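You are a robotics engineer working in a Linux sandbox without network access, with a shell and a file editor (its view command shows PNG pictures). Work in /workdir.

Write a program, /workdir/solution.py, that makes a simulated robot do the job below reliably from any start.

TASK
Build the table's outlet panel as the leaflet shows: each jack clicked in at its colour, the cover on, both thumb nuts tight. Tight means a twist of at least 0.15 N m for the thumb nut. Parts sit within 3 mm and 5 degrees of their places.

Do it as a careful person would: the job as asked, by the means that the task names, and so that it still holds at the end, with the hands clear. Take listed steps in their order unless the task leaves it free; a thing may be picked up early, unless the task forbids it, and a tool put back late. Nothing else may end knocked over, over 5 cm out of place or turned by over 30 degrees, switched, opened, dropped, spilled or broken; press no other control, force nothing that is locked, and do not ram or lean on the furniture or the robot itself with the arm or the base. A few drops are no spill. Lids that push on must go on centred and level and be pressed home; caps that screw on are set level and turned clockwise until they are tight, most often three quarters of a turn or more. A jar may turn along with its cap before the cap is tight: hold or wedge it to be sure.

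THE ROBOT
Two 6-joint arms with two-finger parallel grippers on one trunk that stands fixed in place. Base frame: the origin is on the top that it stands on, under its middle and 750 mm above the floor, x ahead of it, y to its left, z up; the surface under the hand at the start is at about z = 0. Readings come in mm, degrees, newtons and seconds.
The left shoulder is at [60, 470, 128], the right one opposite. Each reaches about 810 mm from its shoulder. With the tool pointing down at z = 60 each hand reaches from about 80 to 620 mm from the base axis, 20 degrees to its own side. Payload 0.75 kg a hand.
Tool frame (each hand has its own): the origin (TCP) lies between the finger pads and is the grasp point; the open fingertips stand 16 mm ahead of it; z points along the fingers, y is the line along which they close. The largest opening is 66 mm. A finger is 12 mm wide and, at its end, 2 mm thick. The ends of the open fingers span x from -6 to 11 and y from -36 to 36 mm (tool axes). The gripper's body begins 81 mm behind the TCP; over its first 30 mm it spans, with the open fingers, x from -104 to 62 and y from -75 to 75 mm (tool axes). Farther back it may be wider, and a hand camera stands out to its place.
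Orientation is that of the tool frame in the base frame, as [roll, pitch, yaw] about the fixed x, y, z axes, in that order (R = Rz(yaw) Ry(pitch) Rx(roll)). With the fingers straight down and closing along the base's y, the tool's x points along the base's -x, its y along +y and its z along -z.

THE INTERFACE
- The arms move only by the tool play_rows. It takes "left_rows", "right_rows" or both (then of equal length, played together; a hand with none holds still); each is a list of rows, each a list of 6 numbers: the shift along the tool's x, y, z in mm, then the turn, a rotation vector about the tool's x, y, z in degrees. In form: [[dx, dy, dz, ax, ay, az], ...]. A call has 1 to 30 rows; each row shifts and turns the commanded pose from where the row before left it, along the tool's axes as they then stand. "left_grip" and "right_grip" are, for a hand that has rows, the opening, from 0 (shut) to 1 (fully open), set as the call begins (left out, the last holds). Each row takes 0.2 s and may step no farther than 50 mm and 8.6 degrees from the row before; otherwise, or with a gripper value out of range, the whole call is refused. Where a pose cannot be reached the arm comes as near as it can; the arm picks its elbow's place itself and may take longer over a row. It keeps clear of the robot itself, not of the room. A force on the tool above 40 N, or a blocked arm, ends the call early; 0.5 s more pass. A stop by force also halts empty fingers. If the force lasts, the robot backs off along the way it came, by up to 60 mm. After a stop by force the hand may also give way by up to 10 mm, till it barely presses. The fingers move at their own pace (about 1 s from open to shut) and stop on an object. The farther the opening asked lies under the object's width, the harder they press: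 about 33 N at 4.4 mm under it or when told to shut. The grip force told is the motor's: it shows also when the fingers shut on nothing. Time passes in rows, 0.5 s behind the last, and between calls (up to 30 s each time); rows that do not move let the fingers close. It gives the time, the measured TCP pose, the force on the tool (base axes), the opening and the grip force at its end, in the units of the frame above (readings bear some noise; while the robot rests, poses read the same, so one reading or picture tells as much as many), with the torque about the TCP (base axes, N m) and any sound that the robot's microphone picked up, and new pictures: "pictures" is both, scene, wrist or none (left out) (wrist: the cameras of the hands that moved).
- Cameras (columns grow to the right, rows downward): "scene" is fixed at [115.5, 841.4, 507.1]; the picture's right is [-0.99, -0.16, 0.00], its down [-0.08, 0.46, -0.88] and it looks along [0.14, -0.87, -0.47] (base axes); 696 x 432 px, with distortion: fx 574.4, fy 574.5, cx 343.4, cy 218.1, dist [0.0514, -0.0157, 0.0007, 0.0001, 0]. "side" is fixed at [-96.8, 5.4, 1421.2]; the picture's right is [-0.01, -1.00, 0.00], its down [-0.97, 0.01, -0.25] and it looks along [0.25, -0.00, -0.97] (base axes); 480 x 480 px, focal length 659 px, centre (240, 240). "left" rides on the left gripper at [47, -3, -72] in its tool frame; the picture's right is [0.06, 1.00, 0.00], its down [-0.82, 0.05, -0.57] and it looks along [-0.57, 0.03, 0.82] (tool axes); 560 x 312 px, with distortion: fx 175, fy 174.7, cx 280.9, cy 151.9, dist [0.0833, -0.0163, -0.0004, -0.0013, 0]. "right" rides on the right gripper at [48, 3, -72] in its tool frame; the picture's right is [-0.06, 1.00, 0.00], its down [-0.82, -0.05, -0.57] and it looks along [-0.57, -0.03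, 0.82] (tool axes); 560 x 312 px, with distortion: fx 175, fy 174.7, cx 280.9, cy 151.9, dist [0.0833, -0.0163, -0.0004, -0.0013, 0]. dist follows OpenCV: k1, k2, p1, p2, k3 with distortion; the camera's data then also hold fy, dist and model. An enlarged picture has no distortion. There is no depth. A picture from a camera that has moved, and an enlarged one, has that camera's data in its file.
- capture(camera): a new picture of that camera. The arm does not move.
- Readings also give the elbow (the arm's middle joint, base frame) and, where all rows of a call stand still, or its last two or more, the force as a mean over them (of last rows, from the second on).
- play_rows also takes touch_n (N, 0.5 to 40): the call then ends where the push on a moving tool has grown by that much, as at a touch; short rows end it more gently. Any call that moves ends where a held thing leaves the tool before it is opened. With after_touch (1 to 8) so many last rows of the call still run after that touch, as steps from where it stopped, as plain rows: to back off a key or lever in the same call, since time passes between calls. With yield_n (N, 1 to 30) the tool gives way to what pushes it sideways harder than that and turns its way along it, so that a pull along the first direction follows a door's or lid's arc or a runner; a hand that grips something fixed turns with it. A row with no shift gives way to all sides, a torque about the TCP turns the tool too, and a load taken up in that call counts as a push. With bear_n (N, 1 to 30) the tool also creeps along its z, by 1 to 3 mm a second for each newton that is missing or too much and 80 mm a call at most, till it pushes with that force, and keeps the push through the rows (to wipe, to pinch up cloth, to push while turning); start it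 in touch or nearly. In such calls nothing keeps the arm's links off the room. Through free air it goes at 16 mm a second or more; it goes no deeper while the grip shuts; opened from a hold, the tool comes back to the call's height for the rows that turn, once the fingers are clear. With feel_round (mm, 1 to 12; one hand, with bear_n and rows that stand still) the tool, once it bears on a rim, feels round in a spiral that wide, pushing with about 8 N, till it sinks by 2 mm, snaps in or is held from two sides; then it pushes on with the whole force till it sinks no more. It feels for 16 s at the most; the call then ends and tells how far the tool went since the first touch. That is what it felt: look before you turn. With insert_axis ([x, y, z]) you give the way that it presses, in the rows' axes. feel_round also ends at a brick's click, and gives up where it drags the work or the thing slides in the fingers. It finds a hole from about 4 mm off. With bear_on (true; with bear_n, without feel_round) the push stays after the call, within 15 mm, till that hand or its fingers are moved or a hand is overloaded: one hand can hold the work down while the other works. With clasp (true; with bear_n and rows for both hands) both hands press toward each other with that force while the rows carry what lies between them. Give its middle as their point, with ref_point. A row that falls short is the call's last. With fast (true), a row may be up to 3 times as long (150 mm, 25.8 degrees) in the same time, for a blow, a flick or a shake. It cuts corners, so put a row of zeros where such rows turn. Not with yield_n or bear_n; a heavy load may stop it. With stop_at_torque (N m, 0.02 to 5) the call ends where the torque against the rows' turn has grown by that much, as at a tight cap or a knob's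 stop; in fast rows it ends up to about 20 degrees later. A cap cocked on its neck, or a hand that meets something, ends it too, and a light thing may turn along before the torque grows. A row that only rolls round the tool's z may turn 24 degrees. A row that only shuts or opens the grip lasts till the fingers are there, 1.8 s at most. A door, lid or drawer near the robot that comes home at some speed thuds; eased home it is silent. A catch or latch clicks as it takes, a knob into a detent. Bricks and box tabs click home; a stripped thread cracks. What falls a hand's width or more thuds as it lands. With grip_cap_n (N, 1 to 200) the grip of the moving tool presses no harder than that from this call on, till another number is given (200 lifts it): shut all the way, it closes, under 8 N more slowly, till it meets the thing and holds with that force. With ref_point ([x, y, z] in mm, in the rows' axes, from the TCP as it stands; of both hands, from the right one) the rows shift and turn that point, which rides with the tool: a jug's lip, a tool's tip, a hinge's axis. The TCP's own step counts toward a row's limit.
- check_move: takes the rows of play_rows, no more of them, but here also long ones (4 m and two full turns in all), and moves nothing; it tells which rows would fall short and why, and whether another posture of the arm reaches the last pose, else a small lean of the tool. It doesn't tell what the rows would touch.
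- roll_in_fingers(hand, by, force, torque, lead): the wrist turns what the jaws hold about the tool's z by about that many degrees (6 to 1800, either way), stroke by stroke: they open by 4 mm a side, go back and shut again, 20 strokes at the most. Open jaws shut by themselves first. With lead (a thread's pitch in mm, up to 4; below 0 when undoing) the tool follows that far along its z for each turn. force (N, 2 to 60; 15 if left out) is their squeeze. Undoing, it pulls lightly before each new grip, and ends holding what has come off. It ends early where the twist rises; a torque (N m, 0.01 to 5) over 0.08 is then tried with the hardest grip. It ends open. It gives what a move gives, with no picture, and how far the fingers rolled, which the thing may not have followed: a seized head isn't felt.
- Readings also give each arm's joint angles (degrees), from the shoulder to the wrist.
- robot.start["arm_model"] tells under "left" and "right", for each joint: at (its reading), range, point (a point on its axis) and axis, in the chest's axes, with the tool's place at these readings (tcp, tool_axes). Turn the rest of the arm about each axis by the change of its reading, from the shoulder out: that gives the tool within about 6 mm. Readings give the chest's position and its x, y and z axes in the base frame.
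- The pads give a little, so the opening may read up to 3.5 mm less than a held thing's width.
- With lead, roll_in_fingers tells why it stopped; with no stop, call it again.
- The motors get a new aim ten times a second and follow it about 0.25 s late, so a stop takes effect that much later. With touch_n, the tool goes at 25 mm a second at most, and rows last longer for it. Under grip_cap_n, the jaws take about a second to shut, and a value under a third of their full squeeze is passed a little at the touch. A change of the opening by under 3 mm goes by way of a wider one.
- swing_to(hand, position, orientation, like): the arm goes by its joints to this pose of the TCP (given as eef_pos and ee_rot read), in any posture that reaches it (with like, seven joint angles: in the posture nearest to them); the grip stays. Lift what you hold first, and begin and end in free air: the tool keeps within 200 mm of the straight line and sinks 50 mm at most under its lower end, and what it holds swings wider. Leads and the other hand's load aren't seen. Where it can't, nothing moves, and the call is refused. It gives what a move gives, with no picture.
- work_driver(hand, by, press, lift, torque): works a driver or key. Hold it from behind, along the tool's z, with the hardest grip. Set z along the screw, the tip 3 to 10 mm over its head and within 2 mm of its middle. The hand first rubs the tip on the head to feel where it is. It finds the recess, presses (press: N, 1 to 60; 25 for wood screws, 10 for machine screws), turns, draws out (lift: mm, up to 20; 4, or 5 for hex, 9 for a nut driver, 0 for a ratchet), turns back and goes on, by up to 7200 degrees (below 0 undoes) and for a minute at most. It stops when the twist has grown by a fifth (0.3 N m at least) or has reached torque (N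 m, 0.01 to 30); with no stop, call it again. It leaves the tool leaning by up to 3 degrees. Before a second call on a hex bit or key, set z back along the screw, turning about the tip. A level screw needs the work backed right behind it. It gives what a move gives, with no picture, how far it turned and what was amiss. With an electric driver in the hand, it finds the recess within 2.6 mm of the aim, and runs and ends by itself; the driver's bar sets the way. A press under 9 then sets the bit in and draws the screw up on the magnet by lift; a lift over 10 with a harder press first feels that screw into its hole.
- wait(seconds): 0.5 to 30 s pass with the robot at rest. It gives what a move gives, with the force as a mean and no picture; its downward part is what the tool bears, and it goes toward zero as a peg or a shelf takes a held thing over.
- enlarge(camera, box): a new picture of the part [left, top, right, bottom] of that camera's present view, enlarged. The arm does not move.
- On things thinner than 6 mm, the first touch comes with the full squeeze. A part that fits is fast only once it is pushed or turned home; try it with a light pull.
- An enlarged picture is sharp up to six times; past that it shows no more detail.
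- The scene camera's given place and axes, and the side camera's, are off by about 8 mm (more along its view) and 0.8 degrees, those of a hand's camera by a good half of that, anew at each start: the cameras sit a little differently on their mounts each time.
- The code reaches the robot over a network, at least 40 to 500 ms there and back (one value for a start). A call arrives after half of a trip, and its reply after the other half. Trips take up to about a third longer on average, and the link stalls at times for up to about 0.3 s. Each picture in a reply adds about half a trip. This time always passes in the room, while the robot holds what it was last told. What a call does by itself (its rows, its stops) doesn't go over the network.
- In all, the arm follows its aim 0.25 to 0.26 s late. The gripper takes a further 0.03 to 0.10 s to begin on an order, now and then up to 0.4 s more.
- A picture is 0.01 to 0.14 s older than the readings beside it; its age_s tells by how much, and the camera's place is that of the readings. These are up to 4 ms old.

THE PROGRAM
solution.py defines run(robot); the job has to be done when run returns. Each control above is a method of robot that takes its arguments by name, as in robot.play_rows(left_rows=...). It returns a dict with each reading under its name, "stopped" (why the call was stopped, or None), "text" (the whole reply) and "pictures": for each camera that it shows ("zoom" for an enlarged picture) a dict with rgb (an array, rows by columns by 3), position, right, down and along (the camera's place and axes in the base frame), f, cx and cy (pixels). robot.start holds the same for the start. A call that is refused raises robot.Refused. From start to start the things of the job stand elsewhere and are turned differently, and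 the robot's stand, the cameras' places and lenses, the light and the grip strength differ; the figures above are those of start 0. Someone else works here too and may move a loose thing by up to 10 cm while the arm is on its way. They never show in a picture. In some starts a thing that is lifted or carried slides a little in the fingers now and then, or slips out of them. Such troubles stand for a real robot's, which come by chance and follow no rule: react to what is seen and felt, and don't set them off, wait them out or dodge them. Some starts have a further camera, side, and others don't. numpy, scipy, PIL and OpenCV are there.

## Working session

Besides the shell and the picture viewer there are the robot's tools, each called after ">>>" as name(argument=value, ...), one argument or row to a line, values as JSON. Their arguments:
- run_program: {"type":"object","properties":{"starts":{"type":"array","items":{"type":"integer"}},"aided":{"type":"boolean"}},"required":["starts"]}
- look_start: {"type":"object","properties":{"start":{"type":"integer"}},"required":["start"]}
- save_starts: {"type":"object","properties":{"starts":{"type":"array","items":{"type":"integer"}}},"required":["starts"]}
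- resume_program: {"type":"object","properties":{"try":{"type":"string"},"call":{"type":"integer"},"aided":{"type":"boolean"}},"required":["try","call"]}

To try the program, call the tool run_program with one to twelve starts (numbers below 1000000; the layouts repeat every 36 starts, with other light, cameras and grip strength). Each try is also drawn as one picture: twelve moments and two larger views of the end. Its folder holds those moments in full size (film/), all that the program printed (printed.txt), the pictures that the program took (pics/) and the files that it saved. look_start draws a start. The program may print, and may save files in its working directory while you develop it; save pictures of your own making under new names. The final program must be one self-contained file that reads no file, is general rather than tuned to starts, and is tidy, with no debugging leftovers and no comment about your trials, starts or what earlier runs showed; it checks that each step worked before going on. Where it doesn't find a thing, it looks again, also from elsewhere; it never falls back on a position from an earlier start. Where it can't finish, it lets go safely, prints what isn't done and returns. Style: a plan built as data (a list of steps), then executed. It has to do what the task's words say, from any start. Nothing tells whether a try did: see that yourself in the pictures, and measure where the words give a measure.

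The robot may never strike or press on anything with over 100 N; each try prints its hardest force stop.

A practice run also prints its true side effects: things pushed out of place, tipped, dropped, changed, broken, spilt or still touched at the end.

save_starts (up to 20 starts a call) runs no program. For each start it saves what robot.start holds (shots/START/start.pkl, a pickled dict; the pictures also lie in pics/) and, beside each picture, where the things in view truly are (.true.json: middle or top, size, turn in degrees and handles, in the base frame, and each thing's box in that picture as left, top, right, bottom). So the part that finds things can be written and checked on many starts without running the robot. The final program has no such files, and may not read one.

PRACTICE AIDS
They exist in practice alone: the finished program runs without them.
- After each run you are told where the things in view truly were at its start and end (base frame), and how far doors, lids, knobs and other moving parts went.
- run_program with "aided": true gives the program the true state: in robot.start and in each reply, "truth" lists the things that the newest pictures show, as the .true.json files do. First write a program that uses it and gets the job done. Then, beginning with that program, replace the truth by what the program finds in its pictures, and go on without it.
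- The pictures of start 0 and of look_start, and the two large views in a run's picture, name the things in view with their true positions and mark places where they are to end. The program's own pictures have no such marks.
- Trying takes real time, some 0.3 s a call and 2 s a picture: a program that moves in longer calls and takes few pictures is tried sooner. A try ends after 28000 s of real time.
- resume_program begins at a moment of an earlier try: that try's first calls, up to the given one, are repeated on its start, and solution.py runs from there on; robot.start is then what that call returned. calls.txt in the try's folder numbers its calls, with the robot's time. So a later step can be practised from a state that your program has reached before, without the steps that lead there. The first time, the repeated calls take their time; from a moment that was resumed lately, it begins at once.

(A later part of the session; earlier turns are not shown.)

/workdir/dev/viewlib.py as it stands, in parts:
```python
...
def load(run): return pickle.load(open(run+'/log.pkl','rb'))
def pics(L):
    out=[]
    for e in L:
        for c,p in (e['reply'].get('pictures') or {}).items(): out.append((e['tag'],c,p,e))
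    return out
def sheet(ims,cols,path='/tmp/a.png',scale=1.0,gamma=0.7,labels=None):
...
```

```bash
cd /workdir; cat src/a_geom.py src/b_models.py src/c_fit.py
```

```text
import cv2
import numpy as np
from scipy.ndimage import gaussian_filter1d, maximum_filter
from scipy.optimize import least_squares
from scipy.spatial.transform import Rotation


# ---------------------------------------------------------------- poses (mm, degrees)

def pose(position=(0, 0, 0), rotation=None):
    T = np.eye(4)
    T[:3, 3] = position
    if rotation is not None:
        T[:3, :3] = rotation
    return T


def turn(vector):
    return cv2.Rodrigues(np.radians(np.asarray(vector, float)))[0]


def turn_of(R):
    return Rotation.from_matrix(R).as_rotvec(degrees=True)


def step(six):
    return pose(six[:3], turn(six[3:]))


def step_of(T):
    return np.r_[T[:3, 3], turn_of(T[:3, :3])]


def inv(T):
    return pose(-T[:3, :3].T @ T[:3, 3], T[:3, :3].T)


def apply(T, points):
    return np.asarray(points, float) @ T[:3, :3].T + T[:3, 3]


def flat(x, y, z, yaw=0.0):
    return pose((x, y, z), turn((0, 0, yaw)))


def yaw_of(T):
    return np.degrees(np.arctan2(T[1, 0], T[0, 0]))


def lean_of(T):
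    return np.degrees(np.arccos(np.clip(T[2, 2], -1, 1)))


def wrap(angle, period=360.0):
    return (angle + period / 2) % period - period / 2


def raised(T, height):
    return pose((0, 0, height)) @ T


def norm(v, axis=-1):
    return np.linalg.norm(v, axis=axis)


# ---------------------------------------------------------------- shapes of the parts
# A part's origin is the middle of its foot; x runs along the panel, y across it, z up.

WHITE, GREY, BLACK, DARK = (200, 200, 195), (150, 153, 155), (42, 44, 48), (10, 10, 10)
RED, YELLOW, BLUE, GREEN = (170, 45, 40), (185, 155, 30), (35, 80, 160), (35, 125, 55)
PURPLE, ORANGE, BRASS = (100, 45, 140), (185, 95, 25), (165, 135, 45)
STEEL, ALUMINIUM, SLATE, TABLE = (150, 152, 155), (185, 192, 200), (85, 90, 95), (125, 122, 115)


def shade(colour, factor):
    return tuple(factor * c for c in colour)


def box(size_x, size_y, z0, z1, colour, x=0.0, y=0.0, disc=False, top=None):
    """A box, an upright cylinder, or a taper whose top is given as (size_x, size_y, x, y)."""
    def ring(sx, sy, mx, my, z):
        return [(mx + i * sx / 2, my + j * sy / 2, z) for i, j in ((-1, -1), (1, -1), (1, 1), (-1, 1))]
    return ring(size_x, size_y, x, y, z0) + ring(*(top or (size_x, size_y, x, y)), z1), colour, disc


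def patch(size_x, size_y, z, colour, x=0.0, y=0.0, disc=False):
    return box(size_x, size_y, z, z + 0.02, colour, x, y, disc)


class Shape:
    """Convex solids, with points along their edges."""

    def __init__(self, solids, spacing=1.0):
        self.corners, self.colour, self.disc = (np.array([s[i] for s in solids]) for i in range(3))
        self.lo, self.hi = self.corners.min(1), self.corners.max(1)
        self.size = self.hi.max(0) - self.lo.min(0)
        faces = self.corners[:, [(0, 1, 4), (1, 2, 5), (2, 3, 6), (3, 0, 7), (0, 2, 1), (4, 5, 6)]]
        self.normals = np.cross(faces[:, :, 1] - faces[:, :, 0], faces[:, :, 2] - faces[:, :, 0])
        self.normals /= norm(self.normals)[..., None]
        self.levels = (self.normals * faces[:, :, 0]).sum(-1)
        self.spacing = spacing
        runs = [run for k in range(len(solids)) for run in self._runs(k)]
        self.points, self.tangents = (np.concatenate([r[i] for r in runs]) for i in (0, 1))
        self.run = np.concatenate([np.full(len(r[0]), i) for i, r in enumerate(runs)])

    def _line(self, a, b):
        n = max(1, int(norm(b - a) / self.spacing + 0.37))
        return a + np.outer((np.arange(n) + 0.5) / n, b - a), np.tile((b - a) / norm(b - a), (n, 1))

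    def _runs(self, k):
        corners, lo, hi = self.corners[k], self.lo[k], self.hi[k]
        solid = hi[2] - lo[2] > 0.1
        for first in (4, 0) if solid else (4,):
            if self.disc[k]:
                for a in np.linspace(0, 2 * np.pi, 48, endpoint=False).reshape(16, 3):
                    c, s = np.cos(a), np.sin(a)
                    yield (corners[first:first + 4].mean(0) + np.c_[c, s, 0 * a] * (hi[0] - lo[0]) / 2,
                           np.c_[-s, c, 0 * a])
                continue
            for i in range(4):
                yield self._line(corners[first + i], corners[first + (i + 1) % 4])
                if first == 0:
                    yield self._line(corners[i], corners[i + 4])

    def edges(self, eye):
        """Edge points, their tangents and run numbers, with the cylinders' outlines seen from eye."""
        parts = [(self.points, self.tangents, self.run)]
        for k in np.flatnonzero(self.disc & (self.hi[:, 2] - self.lo[:, 2] > 3)):
            mid, r = (self.lo[k] + self.hi[k])[:2] / 2, (self.hi[k, 0] - self.lo[k, 0]) / 2
            away = eye[:2] - mid
            if norm(away) > 1.5 * r:
                for sign in (-1, 1):
                    a = np.arctan2(away[1], away[0]) + sign * np.arccos(r / norm(away))
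                    foot = mid + r * np.array([np.cos(a), np.sin(a)])
                    p, t = self._line(np.r_[foot, self.lo[k, 2]], np.r_[foot, self.hi[k, 2]])
                    parts.append((p, t, np.full(len(p), self.run[-1] + len(parts))))
        return (np.concatenate([p[i] for p in parts]) for i in range(3))

    def cast(self, eye, rays):
        """For each ray: how far it is to the first surface, and the colour expected there."""
        slope = (self.normals.transpose(1, 0, 2) @ rays.T).astype(np.float32) + 1e-9
        t = (self.levels - self.normals @ eye).T[..., None].astype(np.float32) / slope
        near, far = np.where(slope < 0, t, -np.inf), np.where(slope > 0, t, np.inf)
        for k in np.flatnonzero(self.disc):
            off = eye[:2] - (self.lo[k] + self.hi[k])[:2] / 2
            a, b = (rays[:, :2] ** 2).sum(1), rays[:, :2] @ off
            root = b ** 2 - a * (off @ off - ((self.hi[k, 0] - self.lo[k, 0]) / 2) ** 2)
            half = np.sqrt(np.maximum(root, 0))
            near[:4, k], far[:4, k] = np.where(root > 0, (-b - half) / a, np.inf), (half - b) / a
        enter = near.max(0)
        enter[(enter > far.min(0)) | (enter < 0)] = np.inf
        first, each = enter.argmin(0), np.arange(len(rays))
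        on_top = near[5, first, each] >= enter[first, each]
        return enter[first, each], self.colour[first] * np.where(on_top, 1.0, 0.55)[:, None]


MODULE_TOP, SHOULDER, BAY_FLOOR, BAY_TOP, STUD_TOP = 36.5, 32.0, 4.0, 16.0, 54.0
FINGER_TIP, FINGER_X = 16.0, 2.5
STUD_X, PORT_X, PORT_Y = 168.35, 11.0, 2.95


def block(size_x, size_y, height, colour):
    """A box with a chamfered foot."""
    return [box(size_x - 2, size_y - 2, 0, 1, shade(colour, 0.6), top=(size_x, size_y, 0, 0)),
            box(size_x, size_y, 1, height, colour)]


def module(width, colour, *marks):
    return Shape(block(width, 42, SHOULDER, colour) + [box(width, 37.2, SHOULDER, MODULE_TOP, colour)]
                 + [patch(sx, sy, MODULE_TOP, *rest) for sx, sy, *rest in marks])


def carrier(colour, left, right):
    ports = [(16.2, 18.3, shade(colour, 0.45), x, PORT_Y) for x in (-PORT_X, PORT_X)]
    return module(45, colour, *ports, (16, 7, left, -PORT_X, -12.9), (16, 7, right, PORT_X, -12.9))


def jack(colour):
    return Shape(block(15, 17, 26, colour) + [patch(11.9, 8.3, 26, shade(colour, 0.3))], 0.7)


def chassis():
    ribs = [box(1.4, 43.3, BAY_FLOOR, BAY_TOP, SLATE, x)
            for x in (-100.7, -53.15, -28.15, -3.18, 3.18, 28.15, 75.65, 123.15)]
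    solids = [box(374.5, 91.6, 0, BAY_FLOOR + 0.4, shade(SLATE, 0.85))] + ribs
    for s, colour in ((-1, (190, 75, 70)), (1, (60, 120, 185))):
        solids += [box(374.6, 3.85, BAY_FLOOR, BAY_TOP, SLATE, 0, s * 23.575),
                   box(5.5, 43.3, BAY_FLOOR, BAY_TOP, SLATE, s * 150.15),
                   box(3.5, 43.3, BAY_FLOOR, BAY_TOP, SLATE, s * 185.55),
                   box(5.8, 5.8, BAY_FLOOR, STUD_TOP - 0.7, STEEL, s * STUD_X, disc=True),
                   patch(146.1, 12, BAY_FLOOR + 0.45, colour, s * 77.15, -35.93)]
    return Shape(solids, 2.0)


def cover():
    solids = []
    for s in (-1, 1):
        solids += [box(374.5, 5.9, 20, 24, ALUMINIUM, 0, s * 22.3),
                   box(374.5, 3.6, 0, 20, ALUMINIUM, 0, s * 23.45),
                   box(38.8, 38.7, 20, 24, ALUMINIUM, s * 167.85),
                   box(3.3, 43.3, 0, 20, ALUMINIUM, s * 185.6),
                   patch(7.5, 7.5, 24, shade(ALUMINIUM, 0.3), s * STUD_X, disc=True)]
    return Shape(solids, 2.0)


def fingers(opening, whole=True):
    """The two fingers in the tool's frame: their tapered ends, and if whole their knuckles too."""
    solids = []
    for s in (-1, 1):
        solids.append(box(28.9, 13.3, -24, FINGER_TIP, DARK, FINGER_X, s * (opening / 2 + 8.85),
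                          top=(10.2, 1.2, FINGER_X, s * (opening / 2 + 0.6))))
        if whole:
            solids.append(box(46, 20, -55, -24, DARK, FINGER_X, s * (opening / 2 + 13),
                              top=(32, 18, FINGER_X, s * (opening / 2 + 11))))
    shape = Shape(solids)
    ends = shape.points[:, 2] > -19.5
    shape.points, shape.tangents, shape.run = shape.points[ends], shape.tangents[ends], shape.run[ends]
    return shape


SHAPES = {
    "chassis": chassis(),
    "cover": cover(),
    "barrier": Shape([box(4, 41.8, 0.2, 31.8, ORANGE)]),
    "mains": module(45, WHITE, (33.5, 33.5, shade(WHITE, 0.75), 0, 0, True)),
    "fuse": module(22.4, RED, (15, 15, shade(SLATE, 0.7), 0, 0, True)),
    "charger": module(22.4, BLACK, (13.5, 6.1, DARK, 0, -8.1), (13.5, 6.1, DARK, 0, 8.1)),
    "video": module(22.4, PURPLE, (6.3, 15.4, DARK)),
    "blank": module(22.4, GREY),
    "white carrier": carrier(WHITE, RED, YELLOW),
    "black carrier": carrier(BLACK, BLUE, GREEN),
    "end block": Shape(block(29.8, 41.8, 32, BLACK) + [patch(9.2, 9.2, 32, DARK, disc=True)]),
    "red jack": jack(RED),
    "yellow jack": jack(YELLOW),
    "blue jack": jack(BLUE),
    "green jack": jack(GREEN),
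    "nut": Shape([box(22, 22, 0, 10, BRASS, disc=True), patch(6.6, 6.6, 10, DARK, disc=True)]),
}


# ---------------------------------------------------------------- fitting shapes to a picture

def log_colour(rgb):
    return np.log(np.asarray(rgb, np.float32) + 12)


class View:
    """An undistorted picture, the camera's pose, and the fingers that stand in it."""

    def __init__(self, picture, camera, fingers=()):
        self.rgb = picture["rgb"]
        self.smooth = cv2.GaussianBlur(self.rgb.astype(np.float32), (0, 0), 0.5)
        self.f, self.centre = picture["f"], np.array([picture["cx"], picture["cy"]]) - 0.5
        self.camera = camera
        self.free = np.zeros(self.rgb.shape[:2], np.uint8)
        self.free[2:-2, 2:-2] = 1
        self.fingers, self.clear = list(fingers), self.free.copy()
        for shape, T in self.fingers:
            for corners in apply(T, shape.corners):
                cv2.fillConvexPoly(self.clear, cv2.convexHull(self.pixels(corners).astype(np.int32)), 0)
        self.clear = cv2.erode(self.clear, np.ones((5, 5), np.uint8))

    def pixels(self, points):
        p = apply(inv(self.camera), points)
        return self.centre + self.f * p[..., :2] / np.maximum(p[..., 2:], 1.0)

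    def rays(self, pixels):
        d = np.concatenate([(pixels - self.centre) / self.f, np.ones(pixels.shape[:-1] + (1,))], -1)
        return d @ self.camera[:3, :3].T

    def on_plane(self, pixels, z):
        rays, eye = self.rays(np.asarray(pixels, float)), self.camera[:3, 3]
        return eye + rays * (z - eye[2]) / np.minimum(rays[..., 2:], -1e-3)

    def shows(self, pixels, held=False):
        return self.sample(self.free if held else self.clear, pixels, cv2.INTER_NEAREST, cv2.BORDER_CONSTANT) > 0

    @staticmethod
    def sample(image, pixels, how=cv2.INTER_LINEAR, border=cv2.BORDER_REPLICATE):
        grid = np.clip(pixels, -1e4, 1e4).astype(np.float32).reshape(len(pixels), -1, 2)
        out = cv2.remap(image, grid, None, how, borderMode=border)
        return out.reshape(pixels.shape[:-1] + image.shape[2:])

    def cast(self, bodies, pixels):
        rays = self.rays(pixels)
        depth, colour = np.full(len(rays), np.inf), np.tile(np.array(TABLE, float), (len(rays), 1))
        for shape, T in bodies:
            d, c = shape.cast(apply(inv(T), self.camera[:3, 3]), rays @ T[:3, :3])
            colour[d < depth], depth = c[d < depth], np.minimum(d, depth)
        return depth, colour


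class Edges:
    """Short stretches of a shape's visible edges, and how edge-like the picture is across each."""
    GRID = 0.5

    def __init__(self, view, shape, T, others, reach):
        points, tangents, run = shape.edges(apply(inv(T), view.camera[:3, 3]))
        world = apply(T, points)
        uv = view.pixels(world)
        depth = (world - view.camera[:3, 3]) @ view.camera[:3, 2]
        held = any(norm(apply(inv(tool), world)).min() < 30 for _, tool in view.fingers)
        keep = np.flatnonzero(view.shows(uv, held) & (depth > 20))
        self.count = 0
        if len(keep) < 8:
            return
        bodies = [(shape, T)] + list(others) + (view.fingers if held else [])
        keep = keep[view.cast(bodies, uv[keep])[0] > depth[keep] - 0.4]
        along = view.pixels(world[keep] + 0.1 * tangents[keep] @ T[:3, :3].T) - uv[keep]
        length = norm(along) * 10 * shape.spacing
        normal = along[:, ::-1] * (1, -1) / (norm(along)[:, None] + 1e-9)
        sides = [view.cast(bodies, uv[keep] + s * normal) for s in (-0.6, 0.6)]
        contrast = log_colour(sides[1][1]) - log_colour(sides[0][1])
        backdrop = np.isinf(sides[0][0]) | np.isinf(sides[1][0])
        real = ((norm(contrast) > 0.05) | backdrop) & (length > 0.3 * shape.spacing * view.f / depth[keep])
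        if real.sum() < 8:
            return
        keep, length, normal, contrast, backdrop = (a[real] for a in (keep, length, normal, contrast, backdrop))
        key = run[keep] * 10000 + (np.cumsum(length) / 14).astype(int)
        group = np.unique(key, return_inverse=True)[1]
        members = np.bincount(group)

        def mean(values):
            total = np.zeros((len(members),) + values.shape[1:])
            np.add.at(total, group, values)
            return total / members.reshape((-1,) + (1,) * (values.ndim - 1))

        self.offsets = np.arange(-np.ceil(reach) - 2, np.ceil(reach) + 2.01, self.GRID)
        across = uv[keep, None] + self.offsets[None, :, None] * normal[:, None]
        profile = mean(view.sample(view.smooth, across, cv2.INTER_CUBIC))
        level = gaussian_filter1d(profile, 8 / self.GRID, axis=1, mode="nearest") if reach > 2 else profile.mean(1)[:, None]
        slope = np.gradient(profile, self.GRID, axis=1) / (level + 12)
        contrast = mean(contrast)
        sure = norm(contrast) > np.where(mean(backdrop * 1.0) > 0, 0.9, 0.5)
        signed = np.einsum("gkc,gc->gk", slope, contrast / (norm(contrast)[:, None] + 1e-9))
        self.strength = np.where(sure[:, None], np.maximum(signed, -0.15 * signed), 0.7 * norm(slope))
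        self.strength *= mean(view.shows(across, held) * 1.0) > 0.7
        self.weight = np.minimum(mean(length) * members / 14, 1.0) * np.where(sure, 1.0, 0.5)
        moves = [(view.pixels(apply(T @ step(0.01 * e), points[keep])) - uv[keep]) * 100 for e in np.eye(6)]
        self.jacobian = mean(np.stack([(m * normal).sum(1) for m in moves], 1))
        self.uv, self.normal, self.points = mean(uv[keep]), mean(normal), mean(points[keep])
        self.count = len(members)

    def search(self, mean, spread, rng):
        """The move of the shape, drawn from a prior, under which its edges lie best on the picture's."""
        good = self.strength / (self.strength + 0.06)
        good = np.maximum(good - 0.7 * gaussian_filter1d(good, 6 / self.GRID, axis=1), 0)
        rows, whiten = np.arange(self.count), np.linalg.inv(spread)
        best, cloud = mean[None], mean + rng.standard_normal((1500, 6)) @ spread.T
        for blur in self.offsets[-1] * np.array([0.12, 0.08, 0.05, 0.03, 0.02, 0.01]):
            blur = max(blur, 0.4)
            smooth = gaussian_filter1d(good, blur / self.GRID, axis=1)
            cloud = np.vstack([best, cloud])
            at = np.clip((cloud @ self.jacobian.T - self.offsets[0]) / self.GRID + 0.5, 0, good.shape[1] - 1)
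            value = smooth[rows, at.astype(int)] @ self.weight / self.weight.sum()
            value -= 0.002 * (((cloud - mean) @ whiten.T) ** 2).sum(1)
            best = cloud[np.argsort(-value)[:25]]
            info = self.jacobian.T @ self.jacobian / self.count / (1.2 * blur) ** 2 * 6 + 2 * whiten.T @ whiten
            cloud = np.repeat(best, 40, 0) + rng.standard_normal((1000, 6)) @ np.linalg.inv(np.linalg.cholesky(info))
        return best[0]

    def peaks(self):
        """Where the nearest clear edge lies across each stretch, and how far it is to be trusted."""
        at = (self.strength * np.exp(-0.5 * (self.offsets / (0.5 * self.offsets[-1])) ** 2))[:, 2:-2].argmax(1) + 2
        rows = np.arange(self.count)
        at += np.argmax([self.strength[rows, at + k] for k in (-1, 0, 1)], 0) - 1
        a, b, c = (self.strength[rows, at + k] for k in (-1, 0, 1))
        shift = self.offsets[at] + self.GRID * np.clip(0.5 * (a - c) / np.minimum(a - 2 * b + c, -1e-9), -1, 1)
        return shift, (b >= a) * (b >= c) * b ** 2 / (b ** 2 + 0.035 ** 2)


def spread_of(shift, angle, pivot=(0, 0, 0)):
    """The square root of a prior's covariance, for turns about a pivot in the part's own axes."""
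    spread = np.diag(np.r_[np.broadcast_to(shift, 3), np.broadcast_to(angle, 3)].astype(float))
    spread[:3, 3:] = np.cross(pivot, np.radians(spread[3:, 3:])).T
    return spread


def fit(view, shape, prior, spread, others=(), searches=2):
    """Returns the shape's pose in the view, the share of its edges that were found, and the pose's information."""
    T, rng, whiten = prior, np.random.default_rng(0), np.linalg.inv(spread)
    for k in range(searches):
        probe = Edges(view, shape, T, others, 1)
        if probe.count < 4:
            return prior, 0.0, np.zeros((6, 6))
        narrow = spread * 0.4 ** k
        reach = np.clip(2.5 * np.percentile(norm(probe.jacobian @ narrow), 80), 4, 60)
        T = T @ step(Edges(view, shape, T, others, reach).search(np.zeros(6), narrow, rng))
    for reach in (2, 1, 1):
        edges = Edges(view, shape, T, others, reach)
        if edges.count < 4:
            return prior, 0.0, np.zeros((6, 6))
        shift, trust = edges.peaks()
        J, move, drift = edges.jacobian, np.zeros(6), step_of(inv(prior) @ T)
        for scale in (1.5, 1.0, 0.7, 0.7):
            w = edges.weight * trust / (1 + ((shift - J @ move) / scale) ** 2) ** 2 / 0.7 ** 2
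            info = J.T @ (J * w[:, None])
            move = np.linalg.solve(info + whiten.T @ whiten, J.T @ (w * shift) - whiten.T @ whiten @ drift)
        T = T @ step(move)
    found = (edges.weight * trust * (abs(shift - J @ move) < 1.1)).sum() / edges.weight.sum()
    return T, found, info
```

```bash
cd /workdir; cat dev/explib.py dev/viewlib.py dev/vis.py dev/t2.py dev/t7.py
```

```text
import numpy as np, pickle, time
from scipy.spatial.transform import Rotation as Rot
def pose(p, R):
    T=np.eye(4); T[:3,:3]=R; T[:3,3]=p; return T
def down(psi, tilt=0.0):
    return Rot.from_euler('z',psi,degrees=True).as_matrix()@np.diag([-1.,1,-1])@Rot.from_euler('y',tilt,degrees=True).as_matrix()
class X:
    def __init__(s, robot):
        s.r=robot; s.last=robot.start; s.log=[]
        s.cmd={h:s.read(h) for h in('left','right')}
    def read(s,h):
        return pose(s.last[h+'_eef_pos'],Rot.from_euler('xyz',s.last[h+'_ee_rot'],degrees=True).as_matrix())
    def rec(s,tag,r):
        if 'left_eef_pos' in r: s.last=r
        s.log.append(dict(tag=tag,reply=r,state={k:v for k,v in s.last.items() if k not in('pictures','truth')},cmd={h:v.copy() for h,v in s.cmd.items()}))
        if r.get('stopped'): print('STOP',tag,r['stopped'])
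        return r
    def rows(s,A,B,mm=40,deg=8):
        rv=Rot.from_matrix(A[:3,:3].T@B[:3,:3]).as_rotvec()
        d=B[:3,3]-A[:3,3]
        n=int(max(1,np.ceil(np.linalg.norm(d)/mm),np.ceil(np.degrees(np.linalg.norm(rv))/deg)))
        out=[]
        for i in range(n):
            R=A[:3,:3]@Rot.from_rotvec(rv*i/n).as_matrix()
            out.append([float(v) for v in list(R.T@d/n)+list(np.degrees(rv)/n)])
        return out
    def go(s,h,T,tag='go',mm=40,deg=8,still=0,grip=None,**kw):
        rows=s.rows(s.cmd[h],T,mm,deg)+[[0]*6]*still
        s.cmd[h]=T.copy()
        if grip is not None: kw[h+'_grip']=grip
        while rows:
            r=s.r.play_rows(**{h+'_rows':rows[:30]},**kw); rows=rows[30:]
        return s.rec(tag,r)
    def err(s,h):
        A=s.read(h);B=s.cmd[h]
        return np.r_[A[:3,3]-B[:3,3],Rot.from_matrix(A[:3,:3]@B[:3,:3].T).as_rotvec(degrees=True)].round(2)
    def cap(s,c,tag): return s.rec(tag,s.r.capture(camera=c))
    def zoom(s,c,box,tag): return s.rec(tag,s.r.enlarge(camera=c,box=[float(b) for b in box]))
    def save(s): pickle.dump(s.log,open('log.pkl','wb'))
import pickle, glob, numpy as np, cv2
from PIL import Image
def lastrun(k=-1): return sorted(glob.glob('/workdir/runs/*'))[k]
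def load(run): return pickle.load(open(run+'/log.pkl','rb'))
def pics(L):
    out=[]
    for e in L:
        for c,p in (e['reply'].get('pictures') or {}).items(): out.append((e['tag'],c,p,e))
    return out
def sheet(ims,cols,path='/tmp/a.png',scale=1.0,gamma=0.7,labels=None):
    ims=[cv2.resize(np.ascontiguousarray(i),None,fx=scale,fy=scale,interpolation=cv2.INTER_CUBIC if scale>1 else cv2.INTER_AREA) for i in ims]
    h=max(i.shape[0] for i in ims); w=max(i.shape[1] for i in ims)
    rows=(len(ims)+cols-1)//cols
    W=np.zeros((rows*h,cols*w,3),np.uint8)
    for k,i in enumerate(ims):
        i=(255*(i/255.)**gamma).astype(np.uint8)
        if labels: cv2.putText(i,str(labels[k]),(4,14),0,0.45,(255,255,0),1)
        W[(k//cols)*h:(k//cols)*h+i.shape[0],(k%cols)*w:(k%cols)*w+i.shape[1]]=i
    Image.fromarray(W).save(path)
import glob
for f in sorted(glob.glob('/workdir/src/[a-y]_*.py')): exec(compile(open(f).read().replace('self.count = len(members)','self.count = len(members); self.dbg=(keep,mean,normal)'),f,'exec'))
from viewlib import *
np.set_printoptions(suppress=True,linewidth=200,precision=2)
def campose(p): return pose(p['position'],Rotation.from_matrix(np.c_[p['right'],p['down'],p['along']]).as_matrix())
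def undist(p):
    if 'dist' not in p: return p
    K=np.array([[p['f'],0,p['cx']-.5],[0,p['fy'],p['cy']-.5],[0,0,1]]); K2=K.copy(); K2[1,1]=p['f']
    q=dict(p); q['rgb']=cv2.undistort(p['rgb'],K,np.array(p['dist']),None,K2); return q
def draw(view,bodies,sc=2,img=None,col=(0,255,0),gamma=0.7):
    if img is None: img=cv2.resize((255*(view.rgb/255.)**gamma).astype(np.uint8),None,fx=sc,fy=sc,interpolation=cv2.INTER_CUBIC)
    for k,(sh,T) in enumerate(bodies):
        e=Edges(view,sh,T,bodies[:k]+bodies[k+1:],1)
        if not e.count: continue
        s,t=e.peaks()
        for uv,n,ss,tt in zip(e.uv,e.normal,s,t):
            d=np.array([n[1],-n[0]])*2.5
            a,b=[tuple(np.round(((uv+x*d+.5)*sc-.5)*16).astype(int)) for x in(-1,1)]
            cv2.line(img,a,b,col if tt>.4 and abs(ss)<1.1 else (255,0,255),1,cv2.LINE_AA,4)
    return img
def bundle(make,p0,items,fixed=(),iters=4,sig=1.0,verbose=True):
    """items: list of [view,T,others]; make(dict)->Shape"""
    p=dict(p0); names=[k for k in p if k not in fixed]; n=len(names)
    for it in range(iters):
        sh=make(p); alt=[make({**p,k:p[k]+1e-4}) for k in names]
        H=np.eye(n)/sig**2; g=np.array([(p0[k]-p[k])/sig**2 for k in names]); back=[]; rs=[]
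        for item in items:
            v,T,oth=item[:3]
            e=Edges(v,sh,T,oth,2 if it<2 else 1)
            if e.count<8: back.append(None); continue
            keep,mean,normal=e.dbg; eye=apply(inv(T),v.camera[:3,3])
            b=v.pixels(apply(T,next(sh.edges(eye))[keep]))
            Jp=[]
            for a in alt:
                pa=next(a.edges(eye))
                Jp.append(mean(((v.pixels(apply(T,pa[keep]))-b)*normal).sum(1))/1e-4)
            Jp=np.array(Jp).T; s,t=e.peaks(); w=e.weight*t/(1+(s/(1.5 if it<2 else 1))**2)**2*4
            A=e.jacobian.T@(e.jacobian*w[:,None])+np.eye(6)*(item[3] if len(item)>3 else 1e-2); B=e.jacobian.T@(Jp*w[:,None]); a=e.jacobian.T@(w*s)
            H+=Jp.T@(Jp*w[:,None])-B.T@np.linalg.solve(A,B); g+=Jp.T@(w*s)-B.T@np.linalg.solve(A,a); back.append((A,B,a)); rs.append(np.sqrt((w*s*s).sum()/w.sum()))
        d=np.linalg.solve(H,g)
        for k,x in zip(names,d): p[k]+=x
        for item,b in zip(items,back):
            if b: item[1]=item[1]@step(np.linalg.solve(b[0],b[2]-b[1]@d))
    sd=np.sqrt(np.diag(np.linalg.inv(H)))
    if verbose: print('rms %.2f'%np.mean(rs),' '.join('%s=%.2f(%.2f)'%(k,p[k],s) for k,s in zip(names,sd)))
    return p
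def darkmask(v,top=110):
    dark=cv2.GaussianBlur(v.rgb.max(2),(0,0),2)<32; dark[:top]=0
    dark=cv2.dilate(cv2.morphologyEx(dark.astype(np.uint8),cv2.MORPH_OPEN,np.ones((9,9))),np.ones((7,7))); v.free[dark>0]=0
    v.free[cv2.dilate((v.rgb.max(2)==0).astype(np.uint8),np.ones((5,5)))>0]=0
from vis import *
st=pickle.load(open('/workdir/shots/0/start.pkl','rb'))
J=[0,1,3,4,5,6]
class Kin:
    def __init__(s,st,h):
        m=st['arm_model'][h]; s.at=np.array(m['at'])[J]; s.pt=np.array(m['point'])[J]+[0,0,128]; s.ax=np.array(m['axis'])[J]
        s.ax/=norm(s.ax)[:,None]
        s.tool=pose(np.array(m['tcp'])+[0,0,128],Rotation.from_matrix(np.array(m['tool_axes']).T).as_matrix())
    def fk(s,q):
        T=np.eye(4); s.axes=[]; s.pts=[]
        for a,p,d in zip(s.ax,s.pt,q-s.at):
            s.axes.append(T[:3,:3]@a); s.pts.append(apply(T,p))
            R=turn(a*d); T=T@pose(p-R@p,R)
        return T@s.tool
def rd(s,h): return pose(s[h+'_eef_pos'],Rotation.from_euler('xyz',s[h+'_ee_rot'],degrees=True).as_matrix())
if __name__=='__main__':
  out=pickle.load(open('/tmp/cal.pkl','rb'))
  for h in('left','right'):
    K=Kin(st,h); print(h,'zero',K.fk(np.zeros(6))[:3].round(3),np.array(K.pts).round(1),np.array(K.axes).round(4),sep='\n')
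    X0=inv(rd(st,h))@campose(st['pictures'][h])
    D=[]
    for c,q,cam,s in out:
        if c!=h: continue
        qq=np.array(s[h+'_joint angles'])[J]; T=rd(s,h)
        r=least_squares(lambda q:step_of(inv(K.fk(q))@T)*[1,1,1,3,3,3],qq)
        D.append((r.x,cam,qq))
    print('ik-read',np.std([d[0]-d[2] for d in D],0),np.mean([d[0]-d[2] for d in D],0))
    def res(p,mode):
        o=[]
        for q,cam,_ in D:
            K.fk(q); w=np.array(K.pts)
            r1=np.hypot(*(w[2]-w[1])[:2])*np.sign(q[1]); r2=np.hypot(*(w[4]-w[2])[:2])
            d=p[:6].copy()
            if mode: d[1]+=p[12]*(r1-200)/300+p[13]*(r2-280)/300; d[2]+=p[14]*(r2-280)/300
            o.append(step_of(inv(K.fk(q+d)@X0@step(p[6:12]))@cam)*[1,1,1,3,3,3])
        return np.r_[np.ravel(o),p*0.1]
    for mode in (0,1):
        r=least_squares(res,np.zeros(15),args=(mode,),loss='soft_l1'); print(r.x); R=r.fun[:-15].reshape(-1,6)/[1,1,1,3,3,3]; print(R.std(0))
    for (q,cam,_) in D:
        rr=least_squares(lambda x:step_of(inv(K.fk(x)@X0@step(r.x[6:12]))@cam)*[1,1,1,3,3,3],q); print(q.round(0),rr.x-q)
from t3 import *
from t2 import rd
FX={'left':np.array([2.36-2.5,-1.71,-2.96,-0.29,-0.08,0.21]),'right':np.array([1.76-2.5,0.43,7.32,0.21,0.78,0.04])}
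def mkview(t,p,e):
    h='left' if norm(np.array(e['state']['left_eef_pos'])-p['position'])<100 else 'right'
    if t[:2] in('sc','si'): return View(p,campose(p)),h
    return View(p,campose(p),[(fingers(e['state'][h+'_opening']),rd(e['state'],h)@step(FX[h]))]),h
if __name__=='__main__':
  L=load('/workdir/runs/006_start0')
  p0.update(floor=4.3,top=16.1,inner=43.3,rib=1.39,r2=28.1,L2=374.6,rail=3.8,thick=5.4,tx=150.1,sd=5.7,st=53.5,sx=168.3,lz=4.4)
  P=[q for q in pics(L)+pics(load('/workdir/runs/005_start0'))[:30]+pics(load('/workdir/runs/004_start0')) if q[0] in('cal','rep','sc_stud','w_stud','hoverLz','side0','side1','side2') and q[1]=='zoom']
  C=flat(400,-20,0,-90); items=[]; sh=mk(p0)
  for t,c,p,e in P:
    v,h=mkview(t,p,e)
    piv=apply(inv(C),v.camera[:3,3])
    T,q,info=fit(v,sh,C,spread_of(5,2.5,piv) if t[0]!='s' else spread_of(8,.5,piv),searches=3)
    if t[0]=='s':
        T=C@step([20.3,-5,0,0,0,0]) if 'side' in t else T
        T,q,info=fit(v,sh,T,spread_of([2,3,1],.5),searches=3)
    if q>.62: items.append([v,T,[],t,h,e])
  its=[i[:3] for i in items]; print(len(its))
  p=bundle(mk,p0,its,fixed=['L'],iters=5)
  sh=mk(p); out=[]
  for a,i in zip(its,items):
    if i[3] in('cal','rep','w_stud','hoverLz'):
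        T,q,info=fit(a[0],sh,a[1],spread_of(3,2),searches=0)
        out.append((i[4],i[3],C,inv(a[0].camera)@T,info,i[5]['state']))
  pickle.dump(out,open('/tmp/cal.pkl','wb'))
```

View /workdir/start0/pics/000_scene.png

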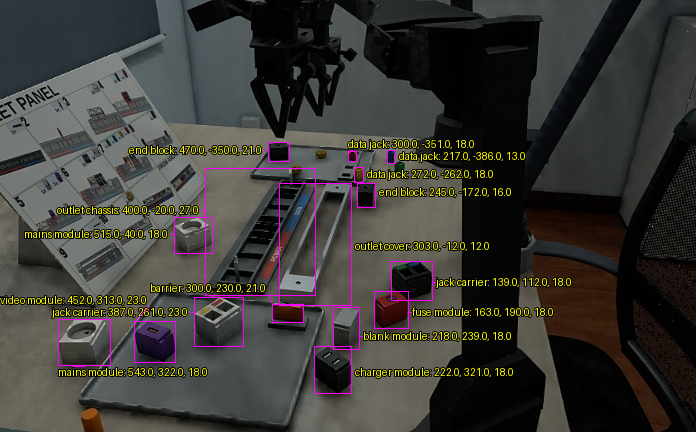

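```bash
cd /workdir; cat dev/e2.py dev/e3.py dev/t3.py dev/t8.py; python3 -c "
import json
d=json.load(open('shots/0/pics/'+sorted(__import__('os').listdir('shots/0/pics'))[-1]))
print(json.dumps(d)[:3000])"; ls shots/0/pics; ls runs/006_start0; cat runs/006_start0/calls.txt | head -20
```

```text
def run(robot):
    np.set_printoptions(suppress=True,linewidth=200)
    x=X(robot)
    parts={'mains':(543,322,18),'wcar':(387,261,23),'video':(452,313,23),'bcar':(139,112,18),'fuse':(163,190,18),'blank':(218,239,18),'charger':(222,321,18),'barrier':(300,230,21),'end':(245,-172,16),'jr':(300,-351,18),'jy':(272,-262,18),'jb':(217,-386,13),'nut':(372,-355,10),'stud':(400,148,30),'cend':(303,150,12)}
    def proj(p,P):
        d=np.array(P)-p['position']; z=d@p['along']; return p['cx']+p['f']*(d@p['right'])/z,p['cy']+p['f']*(d@p['down'])/z
    sc=robot.start['pictures']['scene']
    for n in ('mains','wcar','video','bcar','fuse','blank','charger','barrier','stud'):
        u,v=proj(sc,parts[n]); x.zoom('scene',[u-58,v-36,u+58,v+36],'sc_'+n)
    for n,P in parts.items():
        h='left' if P[1]>0 else 'right'
        yaw={'mains':-81+90,'wcar':64-90,'video':-106+90,'bcar':36-90,'fuse':130-180,'blank':-10,'charger':55-90,'barrier':0,'end':0,'jr':0,'jy':33,'jb':5,'nut':0,'stud':-90,'cend':-90}[n]
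        R=down(yaw)
        T=pose(np.array([P[0],P[1],0.])+[0,0,150]-R[:,0]*(-8),R)
        x.go(h,T)
        T[2,3]=P[2]+62+(15 if n=='stud' else 0)
        x.go(h,T,still=2)
        x.zoom(h,[280-112,20,280+112,145],'w_'+n)
        T[2,3]=150; x.go(h,T)
    x.go('right',pose([300,-420,250],down(0)))
    rng=np.random.default_rng(0)
    for h,s in (('left',1),('right',-1)):
        for i in range(14):
            psi=rng.choice([-90*s,-90*s,90*s,0,0,-45*s,45*s])
            T=pose([rng.uniform(330,410) if abs(psi)>80 else rng.uniform(330,400),s*rng.uniform(20,170),rng.uniform(100,220)],down(psi,rng.uniform(-10,15)))
            x.go(h,T,still=2); x.cap(h,'cal')
        x.go(h,pose([300,420*s,250],down(0)))
    x.save()
def run(robot):
    np.set_printoptions(suppress=True,linewidth=200)
    x=X(robot); B=[130,25,430,192]
    x.go('right',pose([300,-420,250],down(0)))
    rng=np.random.default_rng(1)
    for h,s in (('left',1),('right',-1)):
        x.go(h,pose([200,0,150],down(0)))
        for g in (1,0.65,0.3,0):
            x.go(h,x.cmd[h],grip=g,still=5); x.zoom(h,[0,0,560,312],'fing'); x.zoom(h,B,'fingz')
        x.go(h,x.cmd[h],grip=1)
        T0=pose([400,s*70-20,90],down(-90*s))
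        x.go(h,pose([400,s*70-20,150],down(-90*s)))
        for d in ([0,20,0,0],[0,-20,0,0],[20,0,0,0],[-20,0,0,0],[0,0,30,0],[0,0,-15,0],[0,0,0,15],[0,0,0,-15]):
            x.go(h,pose(T0[:3,3]+d[:3],down(-90*s+d[3]))); x.go(h,T0,still=1); x.zoom(h,B,'rep')
        for i in range(18):
            psi=rng.choice([-90*s,-90*s,-90*s,90*s,0,-45*s,45*s])
            xx=rng.uniform(385,415)+(10 if abs(psi)<80 else 0)
            T=pose([xx,s*rng.uniform(30,160),rng.uniform(85,150)],down(psi+rng.uniform(-5,5),rng.uniform(-15,15)))
            x.go(h,T,still=1); x.zoom(h,B,'cal')
        x.go(h,pose([300,200*s,200],down(0)))
        x.go(h,pose([300,420*s,250],down(0)))
    x.go('left',pose([250,200,120],down(0)))
    sc=robot.start['pictures']['scene']
    def proj(p,P):
        d=np.array(P)-p['position']; z=d@p['along']; return p['cx']+p['f']*(d@p['right'])/z,p['cy']+p['f']*(d@p['down'])/z
    u,v=proj(sc,[250,200,150])
    x.zoom('scene',[u-100,v-62,u+100,v+62],'fside')
    x.go('left',pose([250,200,120],down(-90)),grip=0,still=3)
    x.zoom('scene',[u-100,v-62,u+100,v+62],'fside')
    u,v=proj(sc,[250,200,200])
    x.zoom('scene',[u-200,v-124,u+200,v+124],'fside')
    x.save()
from vis import *
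def mk(p):
    F,Tp,I=p['floor'],p['top'],p['inner']
    ribs = [box(p['rib'], I, F, Tp, SLATE, x) for x in (-p['r4'], -p['r3'], -p['r2'], -p['r1'], p['r1'], p['r2'], p['r5'], p['r6'])]
    solids = [box(p['L'], p['W'], 0, F, shade(SLATE, 0.85))] + ribs
    for s, colour in ((-1, (190, 75, 70)), (1, (60, 120, 185))):
        solids += [box(p['L2'], p['rail'], F, Tp, SLATE, 0, s * (I+p['rail'])/2),
                   box(p['thick'], I, F, Tp, SLATE, s * p['tx']),
                   box(p['end'], I, F, Tp, SLATE, s * (p['L2']-p['end'])/2),
                   box(p['sd'],p['sd'], F, p['st'], STEEL, s * p['sx'], disc=True),
                   patch(p['ll'], p['lw'], p['lz'], colour, s * p['lx'], -p['ly'])]
    return Shape(solids, 2.0)
p0=dict(floor=4.01,top=16.05,inner=43.2,rib=1.3,r1=3.2,r2=28.2,r3=53.15,r4=100.6,r5=75.6,r6=123.1,L=374.4,L2=374.4,W=92.1,rail=3.7,thick=5.2,tx=149.9,end=3.5,sd=6.01,st=54.1,sx=168,ll=146.1,lw=12.1,lz=4.05,lx=77,ly=36)
if __name__=='__main__':
  P=[q for q in pics(load('/workdir/runs/005_start0'))+pics(load('/workdir/runs/004_start0')) if q[0] in('cal','sc_stud','w_stud','hoverL','hoverLz','side0','side1','side2')]
  C=flat(400,-20,0,-90); items=[]; sh=mk(p0)
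  for t,c,p,e in P:
    v=View(undist(p),campose(p))
    if t[0]!='s': darkmask(v)
    piv=apply(inv(C),v.camera[:3,3])
    T,q,info=fit(v,sh,C,spread_of(5,3,piv) if t[0]!='s' else spread_of(8,.5,piv),searches=3)
    if t[0]=='s':
        T=C@step([20.3,0,0,0,0,0]) if 'side' in t else T
        T,q,info=fit(v,sh,T,spread_of([4,6,6],.6),searches=3)
    if t!='cal': print(t,round(q,2))
    if q>.5: items.append([v,T,[],t,c,e])
  pickle.dump([(i[3],i[1]) for i in items],open('/tmp/it.pkl','wb'))
  its=[i[:3] for i in items]
  p=bundle(mk,p0,its,fixed=['L'],iters=6)
  sh=mk(p)
  sheet([draw(a[0],[(sh,a[1])],1) for a,i in zip(its,items) if i[3]!='cal'],3,gamma=1)
  pickle.dump([(i[4],1,C@inv(a[1])@a[0].camera,i[5]['state']) for a,i in zip(its,items) if i[3]=='cal'],open('/tmp/cal.pkl','wb'))
from t7 import *
P=pics(load('/workdir/runs/005_start0'))
TR={'mains':(543,322,0,-81),'wcar':(387,261,5,64),'video':(452,313,5,-106),'bcar':(139,112,0,36),'fuse':(163,190,0,130),'blank':(218,239,0,-10),'charger':(222,321,0,55),'barrier':(300,230,5,-90),'end':(245,-172,0,2),'jr':(300,-351,5,-90),'jy':(272,-262,5,-147),'jb':(217,-386,0,95),'nut':(372,-355,5,0),'cend':(303,-12,0,-90)}
NM={'wcar':'white carrier','bcar':'black carrier','end':'end block','jr':'red jack','jy':'yellow jack','jb':'blue jack','cend':'cover'}
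def mod(p,w,c,*marks):
    return Shape([box(w-2*p['ch'],p['D']-2*p['ch'],0,p['cz'],shade(c,.6),top=(w,p['D'],0,0)),box(w,p['D'],p['cz'],p['sh'],c),box(w,p['D2'],p['sh'],p['H'],c)]+[patch(sx,sy,p['H']+0.03*i,*r) for i,(sx,sy,*r) in enumerate(marks)])
def car(p,c,l,r): return mod(p,p['W'],c,*[(p['pw'],p['pd'],shade(c,.45),x*p['px'],p['py']) for x in(-1,1)],(p['lw'],p['ld'],l,-p['px'],p['ly']),(p['lw'],p['ld'],r,p['px'],p['ly']))
def jk(p,c): return Shape([box(p['w'],p['d'],1,p['h'],c),patch(p['pw'],p['pd'],p['h'],shade(c,.3),0,p['py'])],0.7)
base=dict(D=42,D2=38,sh=32,H=36.3,ch=1,cz=1)
MK={'mains':(lambda p:mod(p,p['W'],WHITE,(p['r'],p['r'],shade(WHITE,.75),0,0,True)),dict(W=45,r=33)),
'wcar':(lambda p:car(p,WHITE,RED,YELLOW),dict(W=45,pw=16,pd=18,px=10.5,py=3,lw=16,ld=7,ly=-13)),
'bcar':(lambda p:car(p,BLACK,BLUE,GREEN),dict(W=45,pw=16,pd=18,px=10.5,py=3,lw=16,ld=7,ly=-13)),
'video':(lambda p:mod(p,p['W'],PURPLE,(p['a'],p['b'],DARK,0,p['y'])),dict(W=22.5,a=6,b=15,y=0)),
'fuse':(lambda p:mod(p,p['W'],RED,(p['a'],p['a'],shade(SLATE,.7),0,p['y'],True)),dict(W=22.5,a=15,y=0)),
'blank':(lambda p:mod(p,p['W'],GREY),dict(W=22.5)),
'charger':(lambda p:mod(p,p['W'],BLACK,*[(p['a'],p['b'],DARK,0,s*p['y']) for s in(-1,1)]),dict(W=22.5,a=13,b=6,y=8))}
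if __name__=='__main__':
  ims=[];out=[]
  for n,tr in TR.items():
    its=[]
    sh=SHAPES[NM.get(n,n)]
    if n in MK: mkk,p0=MK[n][0],{**base,**MK[n][1]}
    elif n[0]=='j': mkk,p0=(lambda p:jk(p,{'r':RED,'y':YELLOW,'b':BLUE}[n[1]])),dict(w=15,d=17,h=26,pw=11.7,pd=9,py=0)
    elif n=='end': mkk,p0=(lambda p:Shape([box(p['W'],p['D'],1,p['H'],BLACK),patch(p['a'],p['a'],p['H'],DARK,p['x'],0,True)])),dict(W=30,D=42,H=32,a=8,x=0)
    elif n=='nut': mkk,p0=(lambda p:Shape([box(p['W'],p['W'],0,p['H'],BRASS,disc=True),patch(p['a'],p['a'],p['H'],DARK,0,0,True)])),dict(W=22,H=10,a=6.5)
    else: mkk=None
    if mkk: sh=mkk(p0)
    for t,c,p,e in P:
        if t not in('w_'+n,'sc_'+n): continue
        v,h=mkview(t,p,e); C=flat(*tr); piv=apply(inv(C),v.camera[:3,3])
        if t[0]=='s': T=C; sp=spread_of([9,9,.3],[.5,.5,1])
        else:
            T=v.camera@step([0,0,0,0,0,0])@inv(v.camera)@C; sp=spread_of([7,7,5],[2,2,3],(0,0,20))
        T,q,info=max((fit(v,sh,T@step([dx,dy,0,0,0,0]),sp*.6,searches=3) for dx in(-8,0,8) for dy in(-8,0,8)),key=lambda r:r[1])
        its.append([v,T,[],.3,t,h,e]); print(t,round(q,2),end=' ')
    if mkk: sh=mkk(bundle(mkk,p0,its,fixed=['D','ch','d','H' if n=='end' else '','h'],sig=.7))
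    for i in its:
        im=draw(i[0],[(sh,i[1])],2); c=i[0].pixels(apply(i[1],[0,150 *0,18]) if n!='cend' else apply(i[1],[-165,0,18])).astype(int)*2
        im=np.pad(im,((300,300),(300,300),(0,0))); k=300 if i[4][0]=='s' else 200
        ims.append(cv2.resize(im[c[1]+300-k:c[1]+300+k,c[0]+300-k:c[0]+300+k],(300,300),interpolation=cv2.INTER_AREA))
        if i[4][0]=='w' and n!='nut':
            T,q,info=fit(i[0],sh,i[1],spread_of(3,2),searches=0); out.append((i[5],n,flat(*tr),inv(i[0].camera)@T,info,i[6]['state']))
  sheet(ims,6,gamma=1); pickle.dump(out,open('/tmp/cal2.pkl','wb'))
{"time_s": 0.0, "things": [{"name": "outlet chassis", "centre": [400.0, -20.0, 27.0], "size": [374.0, 92.0, 54.0], "yaw": -90.0, "tilt": 0, "foot_top_z": [0.0, 54.0], "box": [174, 165, 341, 205]}, {"name": "mains module", "centre": [543.0, 322.0, 18.0], "size": [45.0, 42.0, 36.0], "yaw": -81.0, "tilt": 0, "foot_top_z": [0.0, 37.0], "box": [96, 114, 120, 138]}, {"name": "jack carrier", "centre": [387.0, 261.0, 23.0], "size": [45.0, 42.0, 36.0], "yaw": 64.0, "tilt": 0, "foot_top_z": [5.0, 42.0], "box": [133, 184, 146, 203]}, {"name": "video module", "centre": [452.0, 313.0, 23.0], "size": [22.0, 42.0, 36.0], "yaw": -106.0, "tilt": 0, "foot_top_z": [5.0, 42.0], "box": [101, 150, 115, 168]}, {"name": "jack carrier", "centre": [139.0, 112.0, 18.0], "size": [45.0, 42.0, 36.0], "yaw": 36.0, "tilt": 0, "foot_top_z": [0.0, 37.0], "box": [184, 283, 212, 313]}, {"name": "fuse module", "centre": [163.0, 190.0, 18.0], "size": [22.0, 42.0, 36.0], "yaw": 130.0, "tilt": 0, "foot_top_z": [0.0, 37.0], "box": [151, 276, 172, 299]}, {"name": "mains module", "centre": [515.0, 40.0, 18.0], "size": [45.0, 42.0, 36.0], "yaw": -129.0, "tilt": 0, "foot_top_z": [0.0, 37.0], "box": [217, 121, 244, 150]}, {"name": "blank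 module", "centre": [218.0, 239.0, 18.0], "size": [22.0, 42.0, 36.0], "yaw": -10.0, "tilt": 0, "foot_top_z": [0.0, 37.0], "box": [128, 255, 151, 271]}, {"name": "charger module", "centre": [222.0, 321.0, 18.0], "size": [22.0, 42.0, 36.0], "yaw": 55.0, "tilt": 0, "foot_top_z": [0.0, 37.0], "box": [91, 250, 114, 274]}, {"name": "barrier", "centre": [300.0, 230.0, 21.0], "size": [4.0, 42.0, 32.0], "yaw": -90.0, "tilt": 0, "foot_top_z": [5.0, 37.0], "box": [143, 216, 147, 237]}, {"name": "end block", "centre": [245.0, -172.0, 16.0], "size": [30.0, 42.0, 32.0], "yaw": 2.0, "tilt": 0, "foot_top_z": [0.0, 32.0], "box": [318, 240, 339, 257]}, {"name": "end block", "centre": [470.0, -350.0, 21.0], "size": [30.0, 42.0, 32.0], "yaw": -68.0, "tilt": 0, "foot_top_z": [5.0, 37.0], "box": [392, 138, 415, 163]}, {"name": "outlet cover", "centre": [303.0, -12.0, 12.0], "size": [374.0, 50.0, 24.0], "yaw": -90.0, "tilt": 0, "foot_top_z": [0.0, 24.0], "box": [169, 211, 340, 238]}, {"name": "data jack", "centre": [300.0, -351.0, 18.0], "size": [15.0, 17.0, 26.0], "yaw": -90.0, "tilt": 0, "foot_top_z": [5.0, 31.0], "box": [404, 218, 414, 228]}, {"name": "data jack", "centre": [272.0, -262.0, 18.0], "size": [15.0, 17.0, 26.0], "yaw": -147.0, "tilt": 0, "foot_top_z": [5.0, 31.0], "box": [363, 230, 375, 242]}, {"name": "data jack", "centre": [217.0, -386.0, 13.0], "size": [15.0, 17.0, 26.0], "yaw": 95.0, "tilt": 0, "foot_top_z": [0.0, 26.0], "box": [422, 255, 433, 266]}]}
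000_left.json
000_left.png
000_left.true.json
000_right.json
000_right.png
000_right.true.json
000_scene.json
000_scene.png
000_scene.true.json
000_side.json
000_side.png
000_side.true.json
calls.txt
film
film.png
log.pkl
pics
printed.txt
solution.py
1 2.3 s play_rows
2 4.1 s play_rows
3 5.9 s play_rows
4 6.0 s enlarge
5 6.2 s enlarge
6 8.6 s play_rows
7 8.7 s enlarge
8 8.9 s enlarge
9 11.0 s play_rows
10 11.1 s enlarge
11 11.3 s enlarge
12 13.6 s play_rows
13 13.8 s enlarge
14 14.0 s enlarge
15 15.7 s play_rows
16 18.7 s play_rows
17 19.8 s play_rows
18 20.9 s play_rows
19 21.0 s enlarge
20 21.9 s play_rows
```

```bash
cd /workdir/dev; python3 -c "
from viewlib import *
P=[p for p in pics(load('/workdir/runs/005_start0')) if p[0] in('w_mains','w_wcar','w_barrier','w_end','w_jr','w_jy','w_nut','w_stud','w_cend')]
sheet([p[2]['rgb'] for p in P],3,labels=[p[0] for p in P])
import pickle
ims=[pickle.load(open(f'/workdir/shots/{s}/start.pkl','rb'))['pictures'][c]['rgb'] for s in (0,3,7) for c in ('left','right')]
sheet(ims,2,path='/tmp/b.png',scale=1.3)
"
```

```text
(no output)
```

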